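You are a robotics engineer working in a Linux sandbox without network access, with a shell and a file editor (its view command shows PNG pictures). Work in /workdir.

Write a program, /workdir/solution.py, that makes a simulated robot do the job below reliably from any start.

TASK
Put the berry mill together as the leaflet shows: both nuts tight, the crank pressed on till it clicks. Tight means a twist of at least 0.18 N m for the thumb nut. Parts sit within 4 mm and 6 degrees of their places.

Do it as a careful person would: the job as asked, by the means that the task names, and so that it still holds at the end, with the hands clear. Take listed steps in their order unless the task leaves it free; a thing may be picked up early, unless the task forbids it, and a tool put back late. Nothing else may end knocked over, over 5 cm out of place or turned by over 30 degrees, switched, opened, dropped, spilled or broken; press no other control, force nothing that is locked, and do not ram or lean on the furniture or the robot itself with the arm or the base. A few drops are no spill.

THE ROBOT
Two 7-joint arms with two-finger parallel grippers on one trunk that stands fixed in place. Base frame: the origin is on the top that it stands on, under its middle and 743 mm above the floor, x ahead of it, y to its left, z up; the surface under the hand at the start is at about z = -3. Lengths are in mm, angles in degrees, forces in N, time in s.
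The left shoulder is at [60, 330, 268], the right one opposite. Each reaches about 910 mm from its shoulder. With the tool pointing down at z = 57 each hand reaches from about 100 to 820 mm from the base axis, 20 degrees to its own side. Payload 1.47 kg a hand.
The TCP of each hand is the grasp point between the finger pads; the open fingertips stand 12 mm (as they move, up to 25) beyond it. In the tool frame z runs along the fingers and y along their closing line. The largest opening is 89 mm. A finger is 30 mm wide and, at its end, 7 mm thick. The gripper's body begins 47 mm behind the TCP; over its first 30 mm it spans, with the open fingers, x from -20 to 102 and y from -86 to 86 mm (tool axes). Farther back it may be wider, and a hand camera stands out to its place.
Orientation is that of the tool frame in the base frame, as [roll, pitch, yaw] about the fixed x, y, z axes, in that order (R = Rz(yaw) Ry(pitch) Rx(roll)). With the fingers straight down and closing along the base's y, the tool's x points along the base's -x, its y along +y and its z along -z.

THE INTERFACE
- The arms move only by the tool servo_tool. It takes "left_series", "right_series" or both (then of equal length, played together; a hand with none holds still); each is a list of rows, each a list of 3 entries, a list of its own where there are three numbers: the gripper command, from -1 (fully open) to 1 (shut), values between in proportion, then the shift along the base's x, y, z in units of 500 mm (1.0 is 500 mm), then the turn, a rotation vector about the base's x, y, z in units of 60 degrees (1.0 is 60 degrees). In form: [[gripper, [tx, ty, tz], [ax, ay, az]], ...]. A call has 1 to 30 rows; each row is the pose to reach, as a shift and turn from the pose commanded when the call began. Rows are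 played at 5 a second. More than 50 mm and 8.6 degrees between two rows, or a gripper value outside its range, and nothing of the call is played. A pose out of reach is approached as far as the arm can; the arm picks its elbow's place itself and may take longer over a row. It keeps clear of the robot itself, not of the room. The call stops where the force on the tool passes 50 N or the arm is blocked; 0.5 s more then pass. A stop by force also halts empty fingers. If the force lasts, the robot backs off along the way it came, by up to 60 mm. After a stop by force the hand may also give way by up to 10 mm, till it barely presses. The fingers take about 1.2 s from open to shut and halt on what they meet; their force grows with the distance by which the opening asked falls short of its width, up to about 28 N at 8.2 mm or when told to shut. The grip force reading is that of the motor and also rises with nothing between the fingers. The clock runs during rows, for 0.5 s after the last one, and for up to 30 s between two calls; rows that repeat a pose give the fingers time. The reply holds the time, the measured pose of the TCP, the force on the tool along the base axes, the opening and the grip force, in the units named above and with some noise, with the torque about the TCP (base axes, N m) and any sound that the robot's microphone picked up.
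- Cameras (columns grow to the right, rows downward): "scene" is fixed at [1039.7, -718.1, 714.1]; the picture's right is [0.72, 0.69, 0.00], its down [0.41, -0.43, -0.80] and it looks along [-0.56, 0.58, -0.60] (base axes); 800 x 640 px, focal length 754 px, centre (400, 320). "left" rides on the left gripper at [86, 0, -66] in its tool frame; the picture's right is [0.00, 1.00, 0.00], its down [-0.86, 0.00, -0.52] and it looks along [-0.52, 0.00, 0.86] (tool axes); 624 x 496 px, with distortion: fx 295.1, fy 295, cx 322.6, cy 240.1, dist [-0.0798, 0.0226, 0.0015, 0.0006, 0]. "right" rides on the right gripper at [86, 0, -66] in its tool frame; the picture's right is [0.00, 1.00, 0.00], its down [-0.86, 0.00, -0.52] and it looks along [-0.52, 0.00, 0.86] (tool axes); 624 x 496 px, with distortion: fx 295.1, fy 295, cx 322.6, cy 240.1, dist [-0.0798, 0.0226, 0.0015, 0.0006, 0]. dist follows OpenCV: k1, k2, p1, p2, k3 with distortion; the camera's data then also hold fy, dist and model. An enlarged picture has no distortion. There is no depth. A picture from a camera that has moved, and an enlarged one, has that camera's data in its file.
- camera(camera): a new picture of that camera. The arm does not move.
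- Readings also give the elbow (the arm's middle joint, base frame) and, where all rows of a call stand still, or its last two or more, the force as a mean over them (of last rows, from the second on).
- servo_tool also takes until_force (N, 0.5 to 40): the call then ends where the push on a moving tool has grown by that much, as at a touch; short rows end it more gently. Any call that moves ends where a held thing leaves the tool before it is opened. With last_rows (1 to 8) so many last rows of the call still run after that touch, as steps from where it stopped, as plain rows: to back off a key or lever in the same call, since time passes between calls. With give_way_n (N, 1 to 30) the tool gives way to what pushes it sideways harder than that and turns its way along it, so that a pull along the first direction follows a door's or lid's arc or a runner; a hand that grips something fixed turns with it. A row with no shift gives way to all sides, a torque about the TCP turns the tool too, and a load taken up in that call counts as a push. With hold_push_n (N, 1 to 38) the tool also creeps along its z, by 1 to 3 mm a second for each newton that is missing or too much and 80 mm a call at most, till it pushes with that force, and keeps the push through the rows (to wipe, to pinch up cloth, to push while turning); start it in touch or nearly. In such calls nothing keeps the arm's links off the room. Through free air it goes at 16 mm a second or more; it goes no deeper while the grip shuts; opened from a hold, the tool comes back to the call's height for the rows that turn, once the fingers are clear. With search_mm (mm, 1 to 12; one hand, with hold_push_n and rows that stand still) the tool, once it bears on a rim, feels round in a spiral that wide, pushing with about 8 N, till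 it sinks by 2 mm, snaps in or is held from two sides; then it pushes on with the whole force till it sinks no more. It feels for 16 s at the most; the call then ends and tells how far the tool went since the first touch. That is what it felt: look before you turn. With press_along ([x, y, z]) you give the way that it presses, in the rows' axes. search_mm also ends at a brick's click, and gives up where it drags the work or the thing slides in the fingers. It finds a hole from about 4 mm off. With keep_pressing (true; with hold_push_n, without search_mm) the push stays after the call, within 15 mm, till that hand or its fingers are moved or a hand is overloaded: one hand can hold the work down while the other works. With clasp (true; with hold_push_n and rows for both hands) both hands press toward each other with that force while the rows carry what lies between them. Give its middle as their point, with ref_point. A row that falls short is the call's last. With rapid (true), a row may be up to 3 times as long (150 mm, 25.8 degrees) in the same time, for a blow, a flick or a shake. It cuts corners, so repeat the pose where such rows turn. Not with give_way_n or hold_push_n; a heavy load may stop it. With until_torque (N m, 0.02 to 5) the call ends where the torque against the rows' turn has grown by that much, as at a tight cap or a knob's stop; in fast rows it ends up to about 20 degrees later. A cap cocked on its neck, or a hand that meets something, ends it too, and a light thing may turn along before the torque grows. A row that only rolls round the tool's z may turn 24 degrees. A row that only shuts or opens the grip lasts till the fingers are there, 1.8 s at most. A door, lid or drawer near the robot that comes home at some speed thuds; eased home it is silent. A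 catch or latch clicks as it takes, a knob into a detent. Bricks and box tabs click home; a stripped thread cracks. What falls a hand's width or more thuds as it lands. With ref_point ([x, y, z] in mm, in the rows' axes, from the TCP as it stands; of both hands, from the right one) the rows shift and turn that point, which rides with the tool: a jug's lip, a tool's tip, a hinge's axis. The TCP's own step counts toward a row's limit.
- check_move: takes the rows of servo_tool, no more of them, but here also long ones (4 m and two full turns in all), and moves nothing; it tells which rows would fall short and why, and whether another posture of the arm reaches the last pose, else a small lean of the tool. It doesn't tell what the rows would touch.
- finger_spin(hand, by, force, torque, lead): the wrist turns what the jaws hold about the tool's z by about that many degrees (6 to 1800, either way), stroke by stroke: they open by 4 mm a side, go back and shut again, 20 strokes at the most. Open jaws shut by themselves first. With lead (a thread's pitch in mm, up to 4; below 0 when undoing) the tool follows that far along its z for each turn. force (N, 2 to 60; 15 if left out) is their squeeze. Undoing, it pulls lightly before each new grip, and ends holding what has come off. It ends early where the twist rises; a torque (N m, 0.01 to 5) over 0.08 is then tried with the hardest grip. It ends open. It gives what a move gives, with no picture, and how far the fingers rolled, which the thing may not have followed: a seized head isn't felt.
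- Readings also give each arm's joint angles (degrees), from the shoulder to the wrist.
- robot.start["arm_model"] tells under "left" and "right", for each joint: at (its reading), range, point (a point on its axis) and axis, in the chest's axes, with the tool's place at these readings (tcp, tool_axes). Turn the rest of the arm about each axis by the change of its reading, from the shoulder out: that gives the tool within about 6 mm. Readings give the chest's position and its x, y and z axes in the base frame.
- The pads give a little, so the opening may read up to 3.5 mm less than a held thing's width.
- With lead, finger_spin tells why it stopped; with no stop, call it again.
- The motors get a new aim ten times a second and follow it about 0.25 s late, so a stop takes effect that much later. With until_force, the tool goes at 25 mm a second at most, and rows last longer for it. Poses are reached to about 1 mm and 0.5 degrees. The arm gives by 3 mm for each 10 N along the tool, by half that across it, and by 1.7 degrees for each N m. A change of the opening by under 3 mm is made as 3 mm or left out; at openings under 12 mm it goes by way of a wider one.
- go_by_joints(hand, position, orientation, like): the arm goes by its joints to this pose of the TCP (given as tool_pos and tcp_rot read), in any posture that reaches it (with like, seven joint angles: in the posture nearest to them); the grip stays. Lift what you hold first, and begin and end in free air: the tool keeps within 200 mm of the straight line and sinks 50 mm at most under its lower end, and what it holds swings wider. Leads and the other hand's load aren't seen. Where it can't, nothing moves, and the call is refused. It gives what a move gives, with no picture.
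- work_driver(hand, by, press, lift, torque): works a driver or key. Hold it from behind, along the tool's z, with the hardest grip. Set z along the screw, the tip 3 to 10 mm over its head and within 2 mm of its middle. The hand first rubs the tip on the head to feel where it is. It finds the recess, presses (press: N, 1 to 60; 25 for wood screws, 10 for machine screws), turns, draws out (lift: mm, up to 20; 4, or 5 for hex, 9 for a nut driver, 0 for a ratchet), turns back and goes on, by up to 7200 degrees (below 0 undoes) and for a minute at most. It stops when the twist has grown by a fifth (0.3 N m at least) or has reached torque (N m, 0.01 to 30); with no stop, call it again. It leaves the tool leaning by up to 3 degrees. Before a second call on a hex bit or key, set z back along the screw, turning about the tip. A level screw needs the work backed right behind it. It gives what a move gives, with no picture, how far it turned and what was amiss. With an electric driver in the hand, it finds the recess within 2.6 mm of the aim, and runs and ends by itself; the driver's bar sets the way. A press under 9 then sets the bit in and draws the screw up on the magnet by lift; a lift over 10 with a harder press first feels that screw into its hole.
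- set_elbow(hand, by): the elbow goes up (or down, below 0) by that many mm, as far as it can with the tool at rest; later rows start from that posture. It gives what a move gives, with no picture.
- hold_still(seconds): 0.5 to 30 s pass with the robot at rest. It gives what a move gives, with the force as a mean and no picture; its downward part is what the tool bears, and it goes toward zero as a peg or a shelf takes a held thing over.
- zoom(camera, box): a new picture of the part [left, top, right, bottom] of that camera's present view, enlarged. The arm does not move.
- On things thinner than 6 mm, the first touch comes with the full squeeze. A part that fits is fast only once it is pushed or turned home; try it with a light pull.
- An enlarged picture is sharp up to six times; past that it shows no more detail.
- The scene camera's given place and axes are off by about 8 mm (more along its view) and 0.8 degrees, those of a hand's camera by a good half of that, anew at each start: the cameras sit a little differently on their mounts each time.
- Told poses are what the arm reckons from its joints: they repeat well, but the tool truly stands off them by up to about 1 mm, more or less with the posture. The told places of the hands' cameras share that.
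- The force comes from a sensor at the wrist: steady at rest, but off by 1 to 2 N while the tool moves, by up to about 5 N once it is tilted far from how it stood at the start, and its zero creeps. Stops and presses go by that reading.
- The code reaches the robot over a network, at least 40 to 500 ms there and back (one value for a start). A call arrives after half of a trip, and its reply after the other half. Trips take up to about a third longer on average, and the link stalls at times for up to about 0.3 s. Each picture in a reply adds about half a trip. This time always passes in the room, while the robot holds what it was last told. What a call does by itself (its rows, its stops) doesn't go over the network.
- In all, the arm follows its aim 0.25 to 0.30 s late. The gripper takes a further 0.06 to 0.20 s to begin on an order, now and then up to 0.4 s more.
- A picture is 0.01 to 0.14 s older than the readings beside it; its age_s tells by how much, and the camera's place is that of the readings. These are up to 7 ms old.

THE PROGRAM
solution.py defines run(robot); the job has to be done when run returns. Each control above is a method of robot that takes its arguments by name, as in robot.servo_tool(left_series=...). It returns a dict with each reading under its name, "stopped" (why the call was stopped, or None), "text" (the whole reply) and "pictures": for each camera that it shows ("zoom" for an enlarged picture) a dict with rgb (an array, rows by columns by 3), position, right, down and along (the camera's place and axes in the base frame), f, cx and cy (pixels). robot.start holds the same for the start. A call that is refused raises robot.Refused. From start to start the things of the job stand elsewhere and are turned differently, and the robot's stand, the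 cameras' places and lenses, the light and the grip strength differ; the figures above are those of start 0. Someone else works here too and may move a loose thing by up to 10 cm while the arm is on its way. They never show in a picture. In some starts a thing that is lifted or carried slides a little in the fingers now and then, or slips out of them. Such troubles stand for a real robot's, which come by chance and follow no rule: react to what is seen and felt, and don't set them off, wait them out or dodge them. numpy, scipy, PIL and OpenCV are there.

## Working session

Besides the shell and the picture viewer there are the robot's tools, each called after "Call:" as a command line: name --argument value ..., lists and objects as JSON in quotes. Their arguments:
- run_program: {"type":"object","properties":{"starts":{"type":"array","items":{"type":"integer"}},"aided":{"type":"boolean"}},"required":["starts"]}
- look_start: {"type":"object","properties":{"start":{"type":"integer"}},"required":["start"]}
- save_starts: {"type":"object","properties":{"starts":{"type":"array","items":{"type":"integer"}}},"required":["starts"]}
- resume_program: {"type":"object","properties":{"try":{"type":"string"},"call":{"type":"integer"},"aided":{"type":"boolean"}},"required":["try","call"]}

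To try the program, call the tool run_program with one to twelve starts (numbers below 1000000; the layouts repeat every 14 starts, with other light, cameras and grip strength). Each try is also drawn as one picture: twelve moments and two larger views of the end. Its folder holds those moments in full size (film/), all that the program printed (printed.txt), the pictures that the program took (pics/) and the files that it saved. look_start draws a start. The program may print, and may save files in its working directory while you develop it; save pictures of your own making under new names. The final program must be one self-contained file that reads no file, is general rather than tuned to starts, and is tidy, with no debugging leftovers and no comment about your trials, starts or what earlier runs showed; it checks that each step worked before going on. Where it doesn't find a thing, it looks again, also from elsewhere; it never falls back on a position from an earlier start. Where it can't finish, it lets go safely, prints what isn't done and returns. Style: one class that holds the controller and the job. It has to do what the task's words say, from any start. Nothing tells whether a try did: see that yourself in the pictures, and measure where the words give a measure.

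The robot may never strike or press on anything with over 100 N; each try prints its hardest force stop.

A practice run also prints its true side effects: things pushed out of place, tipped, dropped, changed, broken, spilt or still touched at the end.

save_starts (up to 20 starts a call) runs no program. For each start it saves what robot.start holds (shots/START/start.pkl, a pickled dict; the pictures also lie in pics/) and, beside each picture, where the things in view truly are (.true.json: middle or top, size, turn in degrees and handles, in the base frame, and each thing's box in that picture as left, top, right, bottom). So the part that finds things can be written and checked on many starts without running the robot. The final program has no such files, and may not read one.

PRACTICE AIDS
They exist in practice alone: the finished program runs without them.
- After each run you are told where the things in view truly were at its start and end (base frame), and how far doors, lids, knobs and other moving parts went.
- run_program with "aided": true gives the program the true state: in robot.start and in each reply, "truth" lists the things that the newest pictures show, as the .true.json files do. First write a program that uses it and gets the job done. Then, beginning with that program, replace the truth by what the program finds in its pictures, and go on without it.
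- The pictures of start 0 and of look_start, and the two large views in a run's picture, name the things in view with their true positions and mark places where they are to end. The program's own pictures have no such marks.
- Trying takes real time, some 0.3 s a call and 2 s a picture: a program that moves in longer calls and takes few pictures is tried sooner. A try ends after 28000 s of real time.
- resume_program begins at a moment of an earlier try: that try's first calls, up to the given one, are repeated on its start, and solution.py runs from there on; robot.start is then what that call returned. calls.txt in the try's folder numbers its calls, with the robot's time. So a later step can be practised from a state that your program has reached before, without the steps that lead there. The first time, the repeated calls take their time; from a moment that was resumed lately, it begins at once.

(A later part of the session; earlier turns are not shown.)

```bash
cd /workdir && ls && wc -l src/*.py && cat mk.sh && cat src/a_head.py src/b_solid.py
```

```text
carve.py
col.pkl
dev_fit.py
k0.py
kin0.py
mk.sh
mont.py
o1.txt
o2.txt
ov.py
pics
pr.py
runs
shots
show.py
solution.py
src
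start0
t1.py
t10.py
t11.py
t2.py
t3.py
t4.py
t5.py
t6.py
t7.py
t8.py
t9.py
v
vl.py
   24 src/_x.py
   80 src/a_head.py
  116 src/b_solid.py
  123 src/c_parts.py
  190 src/d_arm.py
   35 src/e1.py
  318 src/e_see.py
  134 src/f_look.py
  222 src/g_motion.py
   57 src/h_handle.py
   43 src/x1.py
   15 src/x10.py
   17 src/x2.py
   32 src/x3.py
   21 src/x4.py
   23 src/x5.py
   28 src/x6.py
   14 src/x7.py
   22 src/x8.py
    5 src/x9.py
   61 src/x_dev.py
   19 src/x_exp.py
   43 src/xb.py
   47 src/xk.py
 1689 total
#!/bin/bash
# mk.sh EXPERIMENT : builds a dev solution.py
cd /workdir/src; cat a_head.py b_solid.py c_parts.py d_arm.py $(ls e_see.py 2>/dev/null) g_motion.py f_look.py h_handle.py $(ls i_job.py 2>/dev/null) x_dev.py $1 > ../solution.py
"""Puts the berry mill together: pan, rollers, caps, nuts, hopper, crank.

Lengths are in mm, angles in degrees, forces in N. A pose is a 4x4 matrix.
"""
import itertools
from types import SimpleNamespace as Record

import cv2
import numpy as np
from scipy import ndimage, optimize
from scipy.sparse import csgraph
from scipy.spatial.transform import Rotation

HANDS = ("left", "right")
X, Y, Z = np.eye(3)


# ------------------------------------------------------------------ poses

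def pose(position=(0, 0, 0), rotation=np.eye(3)):
    result = np.eye(4)
    result[:3, :3], result[:3, 3] = rotation, position
    return result


def shift(x=0.0, y=0.0, z=0.0):
    return pose((x, y, z))


def turn(axis, angle):
    return pose(rotation=Rotation.from_rotvec(np.radians(angle) * np.asarray(axis, float)).as_matrix())


def nudge(step):
    """The pose given by a shift and a rotation vector, six numbers."""
    return pose(step[:3], Rotation.from_rotvec(step[3:], degrees=True).as_matrix())


def inverse(p):
    return pose(-p[:3, :3].T @ p[:3, 3], p[:3, :3].T)


def apply(p, points):
    return np.asarray(points, float) @ p[:3, :3].T + p[:3, 3]


def unit(v):
    return v / np.maximum(np.linalg.norm(v, axis=-1, keepdims=True), 1e-9)


def bearing(v):
    return float(np.degrees(np.arctan2(v[1], v[0])))


def wrap(angle):
    return (angle + 180) % 360 - 180


def gap(a, b):
    """Shift and rotation vector, in the outer axes, that lead from pose a to pose b."""
    spin = Rotation.from_matrix(b[:3, :3] @ a[:3, :3].T).as_rotvec(degrees=True)
    return np.r_[b[:3, 3] - a[:3, 3], spin]


def apart(a, b):
    """Distance and angle between two poses."""
    step = gap(a, b)
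    return np.linalg.norm(step[:3]), np.linalg.norm(step[3:])


def blend(a, b, share):
    step = gap(a, b) * share
    return pose(a[:3, 3] + step[:3], nudge(step)[:3, :3] @ a[:3, :3])


def moved(p, offset):
    """The pose shifted along the outer axes."""
    return pose(offset) @ p


# ----------------------------------------------------------------- solids

TABLE, RED, WOOD, BRASS, BLACK, WHITE, BLUE, STEEL, BROWN, HOLE, ROBOT = range(11)


def prism(outline, axis, low, high, stuff, smooth=False):
    """A convex outline (in the two axes that follow `axis`) drawn out from low to high."""
    outline = np.asarray(outline, float)
    ends = [np.c_[np.full(len(outline), level), outline] for level in (low, high)]
    return Record(corners=np.roll(np.vstack(ends), axis, axis=1), stuff=stuff, smooth=smooth)


def box(x, y, z, stuff):
    return prism([(x[0], y[0]), (x[1], y[0]), (x[1], y[1]), (x[0], y[1])], 2, z[0], z[1], stuff)


def circle(radius, centre=(0, 0), sides=20):
    angle = np.arange(sides) * 2 * np.pi / sides
    return np.c_[np.cos(angle), np.sin(angle)] * radius * (1 + 3.3 / sides ** 2) + centre


def rod(axis, centre, radius, low, high, stuff, sides=20):
    return prism(circle(radius, centre, sides), axis, low, high, stuff, smooth=True)


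def build(solids, scale=1.0):
    """Gathers convex solids into the arrays that ray casting and edge finding need."""
    corners, normals, levels, first, stuff, edges, faces, smooth = ([] for _ in range(8))
    for solid in solids:
        points = solid.corners * scale
        count, base, face = len(points) // 2, len(corners), len(normals)
        first.append(face)
        spans = [(i, (i + 1) % count, i + count) for i in range(count)]
        spans += [(o, o + count // 3, o + 2 * count // 3) for o in (0, count)]
        for a, b, c in spans:
            normal = unit(np.cross(points[b] - points[a], points[c] - points[a]))
            normal *= np.sign(normal @ (points[a] - points.mean(0)))
            normals.append(normal)
            levels.append(normal @ points[a])
            stuff.append(solid.stuff)
        for i in range(count):
            a, b = base + i, base + (i + 1) % count
            edges += [(a, b), (a + count, b + count), (a, a + count)]
            faces += [(face + i, face + count), (face + i, face + count + 1),
                      (face + i, face + (i - 1) % count)]
            smooth += [False, False, solid.smooth]
        corners.extend(points)
    corners = np.array(corners)
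    lows, highs = (np.array([end(solid.corners, 0) for solid in solids]) * scale for end in (np.min, np.max))
    middle = (corners.min(0) + corners.max(0)) / 2
    return Record(corners=corners, normals=np.array(normals), levels=np.array(levels),
                  first=np.array(first), stuff=np.array(stuff), edges=np.array(edges),
                  faces=np.array(faces), smooth=np.array(smooth), lows=lows, highs=highs, middle=middle,
                  radius=np.linalg.norm(corners - middle, axis=1).max())


def cast(bodies, origin, rays):
    """First hit of each ray on the (shape, pose) bodies: ray lengths, normals, stuffs, body numbers."""
    depth, normal = np.full(len(rays), 1e6), np.zeros((len(rays), 3))
    stuff, owner = np.full(len(rays), TABLE), np.full(len(rays), -1)
    for number, (shape, place) in enumerate(bodies):
        start, ways = apply(inverse(place), origin), rays @ place[:3, :3]
        aside = np.linalg.norm(np.cross(unit(ways), shape.middle - start), axis=1)
        near = np.flatnonzero(aside < shape.radius)
        if not len(near):
            continue
        slope = (ways[near] @ shape.normals.T).astype(np.float32)
        slope[slope == 0] = 1e-12
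        reach = (shape.levels - shape.normals @ start).astype(np.float32) / slope
        entering = np.where(slope < 0, reach, np.float32(-1e6))
        enter = np.maximum.reduceat(entering, shape.first, axis=1)
        leave = np.minimum.reduceat(np.where(slope > 0, reach, np.float32(1e6)), shape.first, axis=1)
        enter = np.where((enter < leave) & (enter > 0), enter, np.float32(1e6)).min(1)
        closer = enter < depth[near]
        face = (entering[closer] == enter[closer, None]).argmax(1)
        near = near[closer]
        depth[near], stuff[near], owner[near] = enter[closer], shape.stuff[face], number
        normal[near] = shape.normals[face] @ place[:3, :3].T
    return depth, normal, stuff, owner



def box_distance(points, low, high):
    return np.linalg.norm(np.maximum(np.maximum(low - points, points - high), 0), axis=-1)


def body_gaps(centres, radii, bodies, enough=40.0):
    """Least gap, up to `enough`, between each of n sets of balls and the (shape, pose) bodies."""
    points, radii = centres.reshape(-1, 3), np.tile(radii, len(centres))
    gaps = np.full(len(points), enough)
    for shape, place in bodies:
        local = (points - place[:3, 3]) @ place[:3, :3]
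        near = np.flatnonzero(box_distance(local, shape.lows.min(0), shape.highs.max(0)) - radii < gaps)
        for some in np.array_split(near, len(near) // 4000 + 1) if len(near) else ():
            planes = np.maximum.reduceat(local[some] @ shape.normals.T - shape.levels, shape.first, axis=1)
            boxes = box_distance(local[some, None], shape.lows, shape.highs)
            distance = np.where(planes < 0, planes, np.maximum(planes, boxes)).min(1)
            gaps[some] = np.minimum(gaps[some], distance - radii[some])
    return gaps.reshape(centres.shape[:2]).min(1)


def ball_gaps(centres, radii, others, other_radii):
    """Least gap between each of n sets of balls and other balls (one set, or one for each)."""
    squares = ((centres ** 2).sum(-1)[..., None] - 2 * centres @ others.swapaxes(-1, -2)
               + (others ** 2).sum(-1)[..., None, :])
    return (np.sqrt(np.maximum(squares, 0)) - radii[:, None] - other_radii).min((1, 2))


def skin(shape, spacing=22.0):
    """Points along the edges of a shape, about `spacing` apart."""
    ends = shape.corners[shape.edges]
    points = np.vstack([np.linspace(a, b, int(np.linalg.norm(a - b) / spacing) + 2) for a, b in ends])
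    points = points[np.argsort(-np.linalg.norm(points - shape.middle, axis=1))]
    return points[np.unique(np.round(points / spacing * 1.5), axis=0, return_index=True)[1]]
```

```bash
cd /workdir && cat src/c_parts.py src/d_arm.py
```

```text
# ------------------------------------------------------------------ parts
# Sizes are those of a mill with a 200 mm base; the common scale is measured at run time.
# The frame's x runs along the shafts toward the crank, and the pan enters from its -y.

def frame_solids():
    solids = []
    for side in (-1, 1):
        wall = (48 * side, 76 * side)
        solids += [box(wall, (-58, 58), (12.5, 93.6), RED), rod(2, (62 * side, 0), 3, 121.4, 141.5, STEEL, 12)]
        solids += [box(wall, span, (93.6, 121.4), RED) for span in ((-58, -27.5), (-13.9, 13.9), (27.5, 58))]
        solids += [box((76 * side, 80 * side), (-33.8 if side < 0 else -13.7, 33.8), (85.5, 121), RED),
                   box((-48, 48), (43 * side, 58 * side), (82.4, 99), RED),
                   box((-48, 48), (55 * side, 58 * side), (99, 109.2), RED)]
    return solids + [box((-100, 100), (-75, 75), (0, 12.5), BROWN), box((-40, 40), (60.5, 68), (12.5, 23), BROWN)]


def rounded(half_x, half_y, radius):
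    angle = np.radians([90 * quarter + step for quarter in range(4) for step in (0, 45, 90)])
    signs = np.repeat([(1, 1), (-1, 1), (-1, -1), (1, -1)], 3, axis=0)
    return signs * (half_x - radius, half_y - radius) + radius * np.c_[np.cos(angle), np.sin(angle)]


def pan_solids():
    outer, inner = rounded(45, 65, 7), rounded(42.5, 62.5, 4.5)
    walls = [prism([outer[i], outer[i - 1], inner[i - 1], inner[i]], 2, 0, 35, WHITE, True)
             for i in range(len(outer))]
    return walls + [prism(inner, 2, 0, 2.5, WHITE, True), box((-6.5, 6.5), (-91, -65), (16, 33), BLUE)]


def roller_solids(shaft_end, centre=(0, 0)):
    return [rod(0, centre, 19, -46, 46, WOOD), rod(0, centre, 6, -74, shaft_end, STEEL, 12)]


def cap_solids():
    legs = [box((-12.4, 12.4), (16.1 * side, 25.9 * side), (0, 14.8), BRASS) for side in (-1, 1)]
    return legs + [box((-14, 14), (-36, 36), (14.8, 26.5), BRASS), rod(2, (0, 0), 3.6, 14.78, 26.52, BLACK, 12)]


def nut_solids():
    return [rod(2, (0, 0), 12.7, 3, 15.5, BLACK), rod(2, (0, 0), 9, 0, 3, BLACK),
            rod(2, (0, 0), 4.1, -0.02, 15.52, HOLE, 12)]


def hopper_solids():
    solids = []
    for s in (-1, 1):
        solids += [prism([(-51.3, 24.9), (51.3, 24.9), (86, 89.5), (-86, 89.5)], 0, 38 * s, 46 * s, WOOD),
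                   prism([(44.4 * s, 24.9), (51.3 * s, 24.9), (86 * s, 89.5), (77.6 * s, 89.5)], 0, -38, 38, WOOD),
                   box((-46, 46), (44.4 * s, 52.8 * s), (0, 24.9), WOOD)]
    return solids


def crank_solids():
    return [rod(0, (0, 0), 11, 0, 27, RED), box((17.3, 27), (-5.5, 5.5), (-71, -9), RED),
            rod(0, (0, -64), 11, 27.3, 86, WOOD)]


def cradle_solids():
    return [box((-50, 50), (-65, 65), (0, 7.8), BROWN)]


def leaflet_solids():
    return [prism([(-96, 0), (-92, 0), (49, 265), (45, 265)], 0, -210, 210, WHITE),
            box((-210, 210), (-92, 96), (0, 2), WHITE)]


def grips(centres, closing, approach, width, depths, tilts, cost=0.0):
    """Ways to hold a part: the fingertips pass each centre by a depth, tilted about the closing line."""
    closing, approach = unit(np.array(closing, float)), unit(np.array(approach, float))
    found = []
    for centre, depth, tilt, side in itertools.product(centres, depths, tilts, (1, -1)):
        along = turn(closing, tilt)[:3, :3] @ approach
        found.append(Record(rotation=np.c_[np.cross(side * closing, along), side * closing, along], width=width,
                            tips=np.array(centre) + depth * along,
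                            cost=cost + (tilt / 40) ** 2 + (depths[0] - depth) / 8))
    return found


FAN = (0, 15, -15, 30, -30, 45, -45)
LEAN = np.array([0, -34.7, -64.6])


def kind(name, solids, grips=(), seats=(), way=(), twins=(0,)):
    """`seats`: its places in the frame; `way`: offsets by which it comes there; `twins`: turns about z that
    leave it the same."""
    return Record(name=name, solids=solids, grips=list(grips), seats=list(seats), way=list(way), twins=twins)


def roller(name, shaft_end, slot, drop, twins):
    return kind(name, roller_solids(shaft_end), grips([(0, 0, 0)], Y, -Z, 38, (5,), (0, 15, -15, 30, -30)),
                [shift(0, slot, 99.6)], [(0, 0, 85), (0, 0, 45), (0, 0, drop)], twins)


FRAME = kind("frame", frame_solids())
PAN = kind("pan", pan_solids(),
           grips([(0, -83, 24)], X, -Z, 13, (8, 4), (0, 10, 20, 30, 40, -15, -30))
           + grips([(x, y, 27) for x in (-43.7, 43.7) for y in (0, -35, 35)], X, -Z, 2.5, (10,), FAN, 2)
           + grips([(0, 63.7, 27)], Y, -Z, 2.5, (10,), FAN, 2),
           [shift(0, -4.5, 12.5)], [(0, -130, 80), (0, -130, 22), (0, -65, 22), (0, 0, 5)])
SHORT_ROLLER = roller("short roller", 74, 21, 8, (0, 180))
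LONG_ROLLER = roller("long roller", 104, -21, 19, (0,))
CAP = kind("cap", cap_solids(),
           grips([(0, 0, 21)], X, -Z, 28, (4, 0), (0, 15, -15, 30, -30, 45, -45))
           + grips([(0, 0, 21)], Y, -Z, 72, (4, 0), (0, 15, -15, 30, -30), 1),
           [shift(x, 0, 106.6) for x in (-62, 62)], [(0, 0, 85), (0, 0, 40), (0, 0, 0)], (0, 180))
NUT = kind("nut", nut_solids(), grips([(0, 0, 9)], X, -Z, 25.4, (5.5, 0), FAN),
           [shift(x, 0, 133.1) for x in (-62, 62)], [(0, 0, 70), (0, 0, 30), (0, 0, 0)], range(0, 360, 30))
HOPPER = kind("hopper", hopper_solids(),
              grips([(42, 0, 78)], X, -Z, 8, (14,), FAN)
              + grips([(42, y, 78) for y in (-40, 40)], X, -Z, 8, (14,), FAN, 1.5)
              + grips([(0, 76, 78.5)], np.cross(X, LEAN), LEAN, 7, (14,), FAN, 1.5),
              [shift(0, 0, 100.3)], [(0, 0, 90), (0, 0, 50), (0, 0, 0)], (0, 180))
CRANK = kind("crank", crank_solids(),
             [grip for side in (Y, -Y) for grip in grips([(46, 0, -64)], Z, side, 22, (7, 2), FAN)],
             [shift(82, -21, 99.6) @ turn(X, angle) for angle in range(-90, 91, 15)],
             [(60, 0, 60), (45, 0, 0), (25, 0, 0), (0, 0, 0)])
IN_CRADLE = [(LONG_ROLLER, shift(0, -34.3, 26.8)), (SHORT_ROLLER, shift(0, 38, 26.8))]
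FULL_CRADLE = kind("rollers", roller_solids(104, (-34.3, 26.8)) + roller_solids(74, (38, 26.8)) + cradle_solids())
CRADLE = kind("cradle", cradle_solids(), twins=(0, 180))
LEAFLET = kind("leaflet", leaflet_solids())
PRINTED = {44: (-107, 85), 120: (-154, -51, 51, 154), 196: (-154, -51, 51, 154)}  # its pictures, by height


# -------------------------------------------------------------------- arms

SIDE = {"left": -1.0, "right": 1.0}
LINKS = np.array([(0, 0, 0), (0, 0, 0), (0, 0, 293), (52.5, 0, 0), (-77.5, 0, 342.5), (0, 0, 0), (-76, 0, 97)])
TOOL_LENGTH = 149.8
LOWEST = np.array([-167.0, -108, -167, 30, -167, -86, -167])
HIGHEST = np.array([167.0, 110, 167, 174, 167, 168, 167])
WIDEST = 89.0
CAMERA_MOUNT = pose((86, 0, -66), np.array([[0, -0.8552, -0.5183], [1, 0, 0], [0, -0.5183, 0.8552]]))
# The right arm's links as capsules (link, one end, other end, radius); the left is its mirror image.
CAPSULES = [
    (0, (0, -15, 0), (0, 80, 0), 53), (1, (0, 85, 0), (0, 75, 125), 49), (1, (0, 60, 130), (0, 0, 135), 51),
    (1, (0, 0, 170), (0, 0, 210), 48), (2, (15, 5, -50), (52, 15, 0), 49), (2, (52, -25, 0), (52, -62, 0), 47),
    (3, (-20, -65, 20), (-77, -65, 85), 44), (3, (-77, -30, 88), (-77, 0, 90), 45),
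    (3, (-77, 0, 125), (-77, 0, 200), 44), (4, (0, -30, -110), (0, -60, -75), 36),
    (4, (0, -60, -40), (0, -58, 0), 39), (5, (0, -20, 0), (0, 15, 0), 45), (5, (-40, 0, 10), (-76, 0, 0), 45),
    (5, (-76, 0, 30), (-76, 0, 55), 43)]


def beads(a, b, radius, spacing=35):
    """Balls (x, y, z, radius) strung from a to b."""
    count = int(np.ceil(np.linalg.norm(np.subtract(a, b)) / spacing)) + 1
    return np.c_[np.linspace(a, b, count), np.full(count, radius)]


ARM_BALLS = np.vstack([beads(a, b, radius) for _, a, b, radius in CAPSULES])
ARM_LINKS = np.concatenate([[link] * len(beads(a, b, radius)) for link, a, b, radius in CAPSULES])


def other(hand):
    return HANDS[1 - HANDS.index(hand)]


def shoulder(hand):
    return np.array([60.0, -330.0 * SIDE[hand], 268.0])


def column(hand):
    return beads(shoulder(hand) * (1, 1, 0.15), shoulder(hand) * (1, 1, 0.85), 53)


def fingertip(width):
    """How far the fingertips stand beyond the TCP at an opening."""
    return np.sqrt(56.0 ** 2 - (width / 2 - 7.5) ** 2) - 30.0


def hand_balls(width):
    """The gripper at an opening, as balls in the tool frame."""
    tip, pad = fingertip(width), width / 2
    knuckle = [np.interp(width, (0, 44, WIDEST), values) for values in ((44, 64, 77), (-43, -51, -68))]
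    half = [(x, pad + 3.5, tip - 3.5, 3.5) for x in (-12.5, -4, 4, 12.5)]
    half += [(x, pad + 7, tip - back, 7) for x in (-9, 9) for back in (15, 27, 39)]
    half += [(x, pad + 12, tip - 46, 9) for x in (-6, 6)]
    half += [(0, pad + 24, tip - 57, 9), (0, *knuckle, 9)]
    half += [(x, y, -60, 14) for x in (-12, 12) for y in (12, 38)]
    half += [(0, 23, -92, 31), (0, 16, -130, 38), (0, 44, -169, 13), (-44, 6, -94, 17), (-44, 6, -112, 17)]
    centre = [(0, 0, -166, 41), (94, 0, -84, 21), (72, 0, -100, 9), (55, 0, -112, 9)]
    return np.vstack([half, np.array(half) * (1, -1, 1, 1), centre])


def link_frames(hand, joints):
    """Rotations (n, 7, 3, 3) and origins (n, 7, 3) of the links for n postures."""
    angles = np.radians(np.atleast_2d(joints))
    rotations, origins = np.empty((len(angles), 7, 3, 3)), np.empty((len(angles), 7, 3))
    rotation, origin = np.tile(np.eye(3), (len(angles), 1, 1)), shoulder(hand)
    for i in range(7):
        origin = origin + rotation @ LINKS[i]
        a, b, angle = (2, 0, angles[:, i]) if i % 2 else (0, 1, angles[:, i] * SIDE[hand])
        cos, sin = np.cos(angle)[:, None], np.sin(angle)[:, None]
        rotation[:, :, a], rotation[:, :, b] = (cos * rotation[:, :, a] + sin * rotation[:, :, b],
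                                                cos * rotation[:, :, b] - sin * rotation[:, :, a])
        rotations[:, i], origins[:, i] = rotation, origin
    return rotations, origins


def tool_of(rotations, origins):
    tools = np.tile(np.eye(4), (len(origins), 1, 1))
    tools[:, :3, :3] = rotations[:, 6] * (-1, -1, 1)
    tools[:, :3, 3] = origins[:, 6] + TOOL_LENGTH * rotations[:, 6, :, 2]
    return tools


def forward(hand, joints):
    return tool_of(*link_frames(hand, joints))


def arm_centres(hand, rotations, origins):
    local = ARM_BALLS[:, :3] * (1, SIDE[hand], 1)
    return np.einsum("nbij,bj->nbi", rotations[:, ARM_LINKS], local) + origins[:, ARM_LINKS]


def carried(tools, balls):
    """Centres (n, balls, 3) of tool-frame balls at n tool poses."""
    return balls[:, :3] @ tools[:, :3, :3].transpose(0, 2, 1) + tools[:, None, :3, 3]


def solve_joints(hand, tools, joints, rounds=25, wrap_wrist=False):
    """Damped least squares from the given postures to the tool poses; returns postures and success."""
    joints = np.array(joints, float)
    done, active = np.zeros(len(joints), bool), np.arange(len(joints))
    for _ in range(rounds):
        rotations, origins = link_frames(hand, joints[active])
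        now, goal = tool_of(rotations, origins), tools[active]
        spin = Rotation.from_matrix(goal[:, :3, :3] @ now[:, :3, :3].transpose(0, 2, 1)).as_rotvec()
        error = np.c_[goal[:, :3, 3] - now[:, :3, 3], 250 * spin]
        there = np.linalg.norm(error, axis=1) < 0.3
        done[active[there]] = True
        if there.all():
            break
        axes = np.stack([rotations[:, i, :, 1] if i % 2 else rotations[:, i, :, 2] * SIDE[hand]
                         for i in range(7)], 1)
        rates = np.concatenate([np.cross(axes, now[:, None, :3, 3] - origins), 250 * axes], 2)[~there]
        active, error = active[~there], error[~there]
        normal = rates.transpose(0, 2, 1) @ rates + 60 * np.eye(6)
        step = np.degrees(rates @ np.linalg.solve(normal, error[..., None]))[..., 0]
        ahead = joints[active] + step / np.maximum(1, np.abs(step).max(1, keepdims=True) / 25)
        if wrap_wrist:
            ahead[:, 6] = wrap(ahead[:, 6])
        joints[active] = np.clip(ahead, LOWEST, HIGHEST)
    return joints, done


def seed_postures(hand, tools, swivels):
    """Rough elbow-up postures (tools x swivels, 7) to start the solver from."""
    wrist = tools[:, :3, 3] - 247 * tools[:, :3, 2] - shoulder(hand)
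    heading = np.degrees(np.arctan2(wrist[:, 1], wrist[:, 0])) * SIDE[hand]
    out = np.maximum(np.hypot(wrist[:, 0], wrist[:, 1]) - 70, 60)
    span = np.clip(np.hypot(out, wrist[:, 2]), 200, 640)
    elbow = np.degrees(np.arccos((span ** 2 - 297.7 ** 2 - 351.2 ** 2) / (2 * 297.7 * 351.2))) + 22.9
    lift = np.degrees(np.arctan2(out, wrist[:, 2])
                      - np.arccos((297.7 ** 2 + span ** 2 - 351.2 ** 2) / (2 * 297.7 * span))) - 10.2
    seeds = np.zeros((len(tools), len(swivels), 7))
    seeds[..., 0], seeds[..., 2] = heading[:, None] + swivels, -np.asarray(swivels)
    seeds[..., 1], seeds[..., 3] = lift[:, None], elbow[:, None]
    seeds = seeds.reshape(-1, 7)
    rest = (link_frames(hand, seeds)[0][:, 3].transpose(0, 2, 1)
            @ (np.repeat(tools[:, :3, :3], len(swivels), 0) * (-1, -1, 1)))
    seeds[:, 4] = np.degrees(np.arctan2(rest[:, 1, 2], rest[:, 0, 2])) * SIDE[hand]
    seeds[:, 5] = np.degrees(np.arccos(np.clip(rest[:, 2, 2], -1, 1)))
    seeds[:, 6] = np.degrees(np.arctan2(rest[:, 2, 1], -rest[:, 2, 0])) * SIDE[hand]
    folded = np.abs(seeds[:, 4]) > 120
    seeds[folded, 4:] = wrap(seeds[folded, 4:] * (1, -1, 1) + (180, 0, 180))
    return np.clip(seeds, LOWEST, HIGHEST)


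def legs(hand, start, goal):
    """Postures that cut a joint move into pieces in which the tool keeps near a straight line."""
    if np.abs(goal - start).max() < 0.5:
        return []
    places = forward(hand, np.linspace(start, goal, 9))[:, :3, 3]
    if (np.linalg.norm(places - np.linspace(places[0], places[-1], 9), axis=1).max() < 110
            and places[:, 2].min() > min(places[0, 2], places[-1, 2]) - 25):
        return [goal]
    return legs(hand, start, (start + goal) / 2) + legs(hand, (start + goal) / 2, goal)


def awkwardness(joints):
    """A cost that grows near joint ends and singular postures and with a swivelled elbow."""
    to_end = np.minimum(joints - LOWEST, HIGHEST - joints)
    near_end = np.clip(1 - to_end / (15, 15, 15, 15, 15, 15, 25), 0, 1) ** 2
    straight_wrist = np.clip(1 - np.abs(joints[..., 5]) / 25, 0, 1)
    return (2 * near_end.sum(-1) + 2 * straight_wrist + (joints[..., 2] / 110) ** 2
            + (joints[..., 4] / 110) ** 2 + (joints[..., 5] < 0))


def fixtures(table):
    """The table top, the arms' foot plates and the pole between the arms, as bodies."""
    solids = [box((-3000, 3000), (-3000, 3000), (table - 200, table), TABLE)]
    feet = [solid for y in (-330, 330) for solid in (
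        box((-7, 127), (y - 67, y + 67), (table, 4), ROBOT), rod(2, (60, y), 65, 0, 16, ROBOT, 12),
        box((-45, 60), (y - 32, y + 32), (15, 75), ROBOT))]
    stand = [rod(2, (0, 0), 50, table, 48, ROBOT, 12), rod(2, (0, 0), 36, 48, 75, ROBOT, 12),
             box((-112, 52), (-29, 29), (72, 92), ROBOT)]
    pole = build([rod(2, (0, 0), 28, -10, 620, ROBOT, 8), box((-70, 70), (-80, 80), (600, 760), ROBOT)])
    return [(build(group), np.eye(4)) for group in (solids, feet[:3], feet[3:], stand)] + [
        (pole, shift(z=90) @ turn(Y, -13.7))]


def facing_down(heading, tilt=0.0):
    """Tool rotation with the fingers down and the camera looking along the heading, tilted that way."""
    return turn(Z, heading) @ turn(Y, 180 - tilt)


def looking_at(target, distance, heading, dip):
    """The tool pose whose camera sees the target in its middle, `dip` degrees below level."""
    tool = facing_down(heading, 58.8 - dip)
    camera = tool @ CAMERA_MOUNT
    return moved(tool, np.asarray(target, float) - distance * camera[:3, 2] - camera[:3, 3])
```

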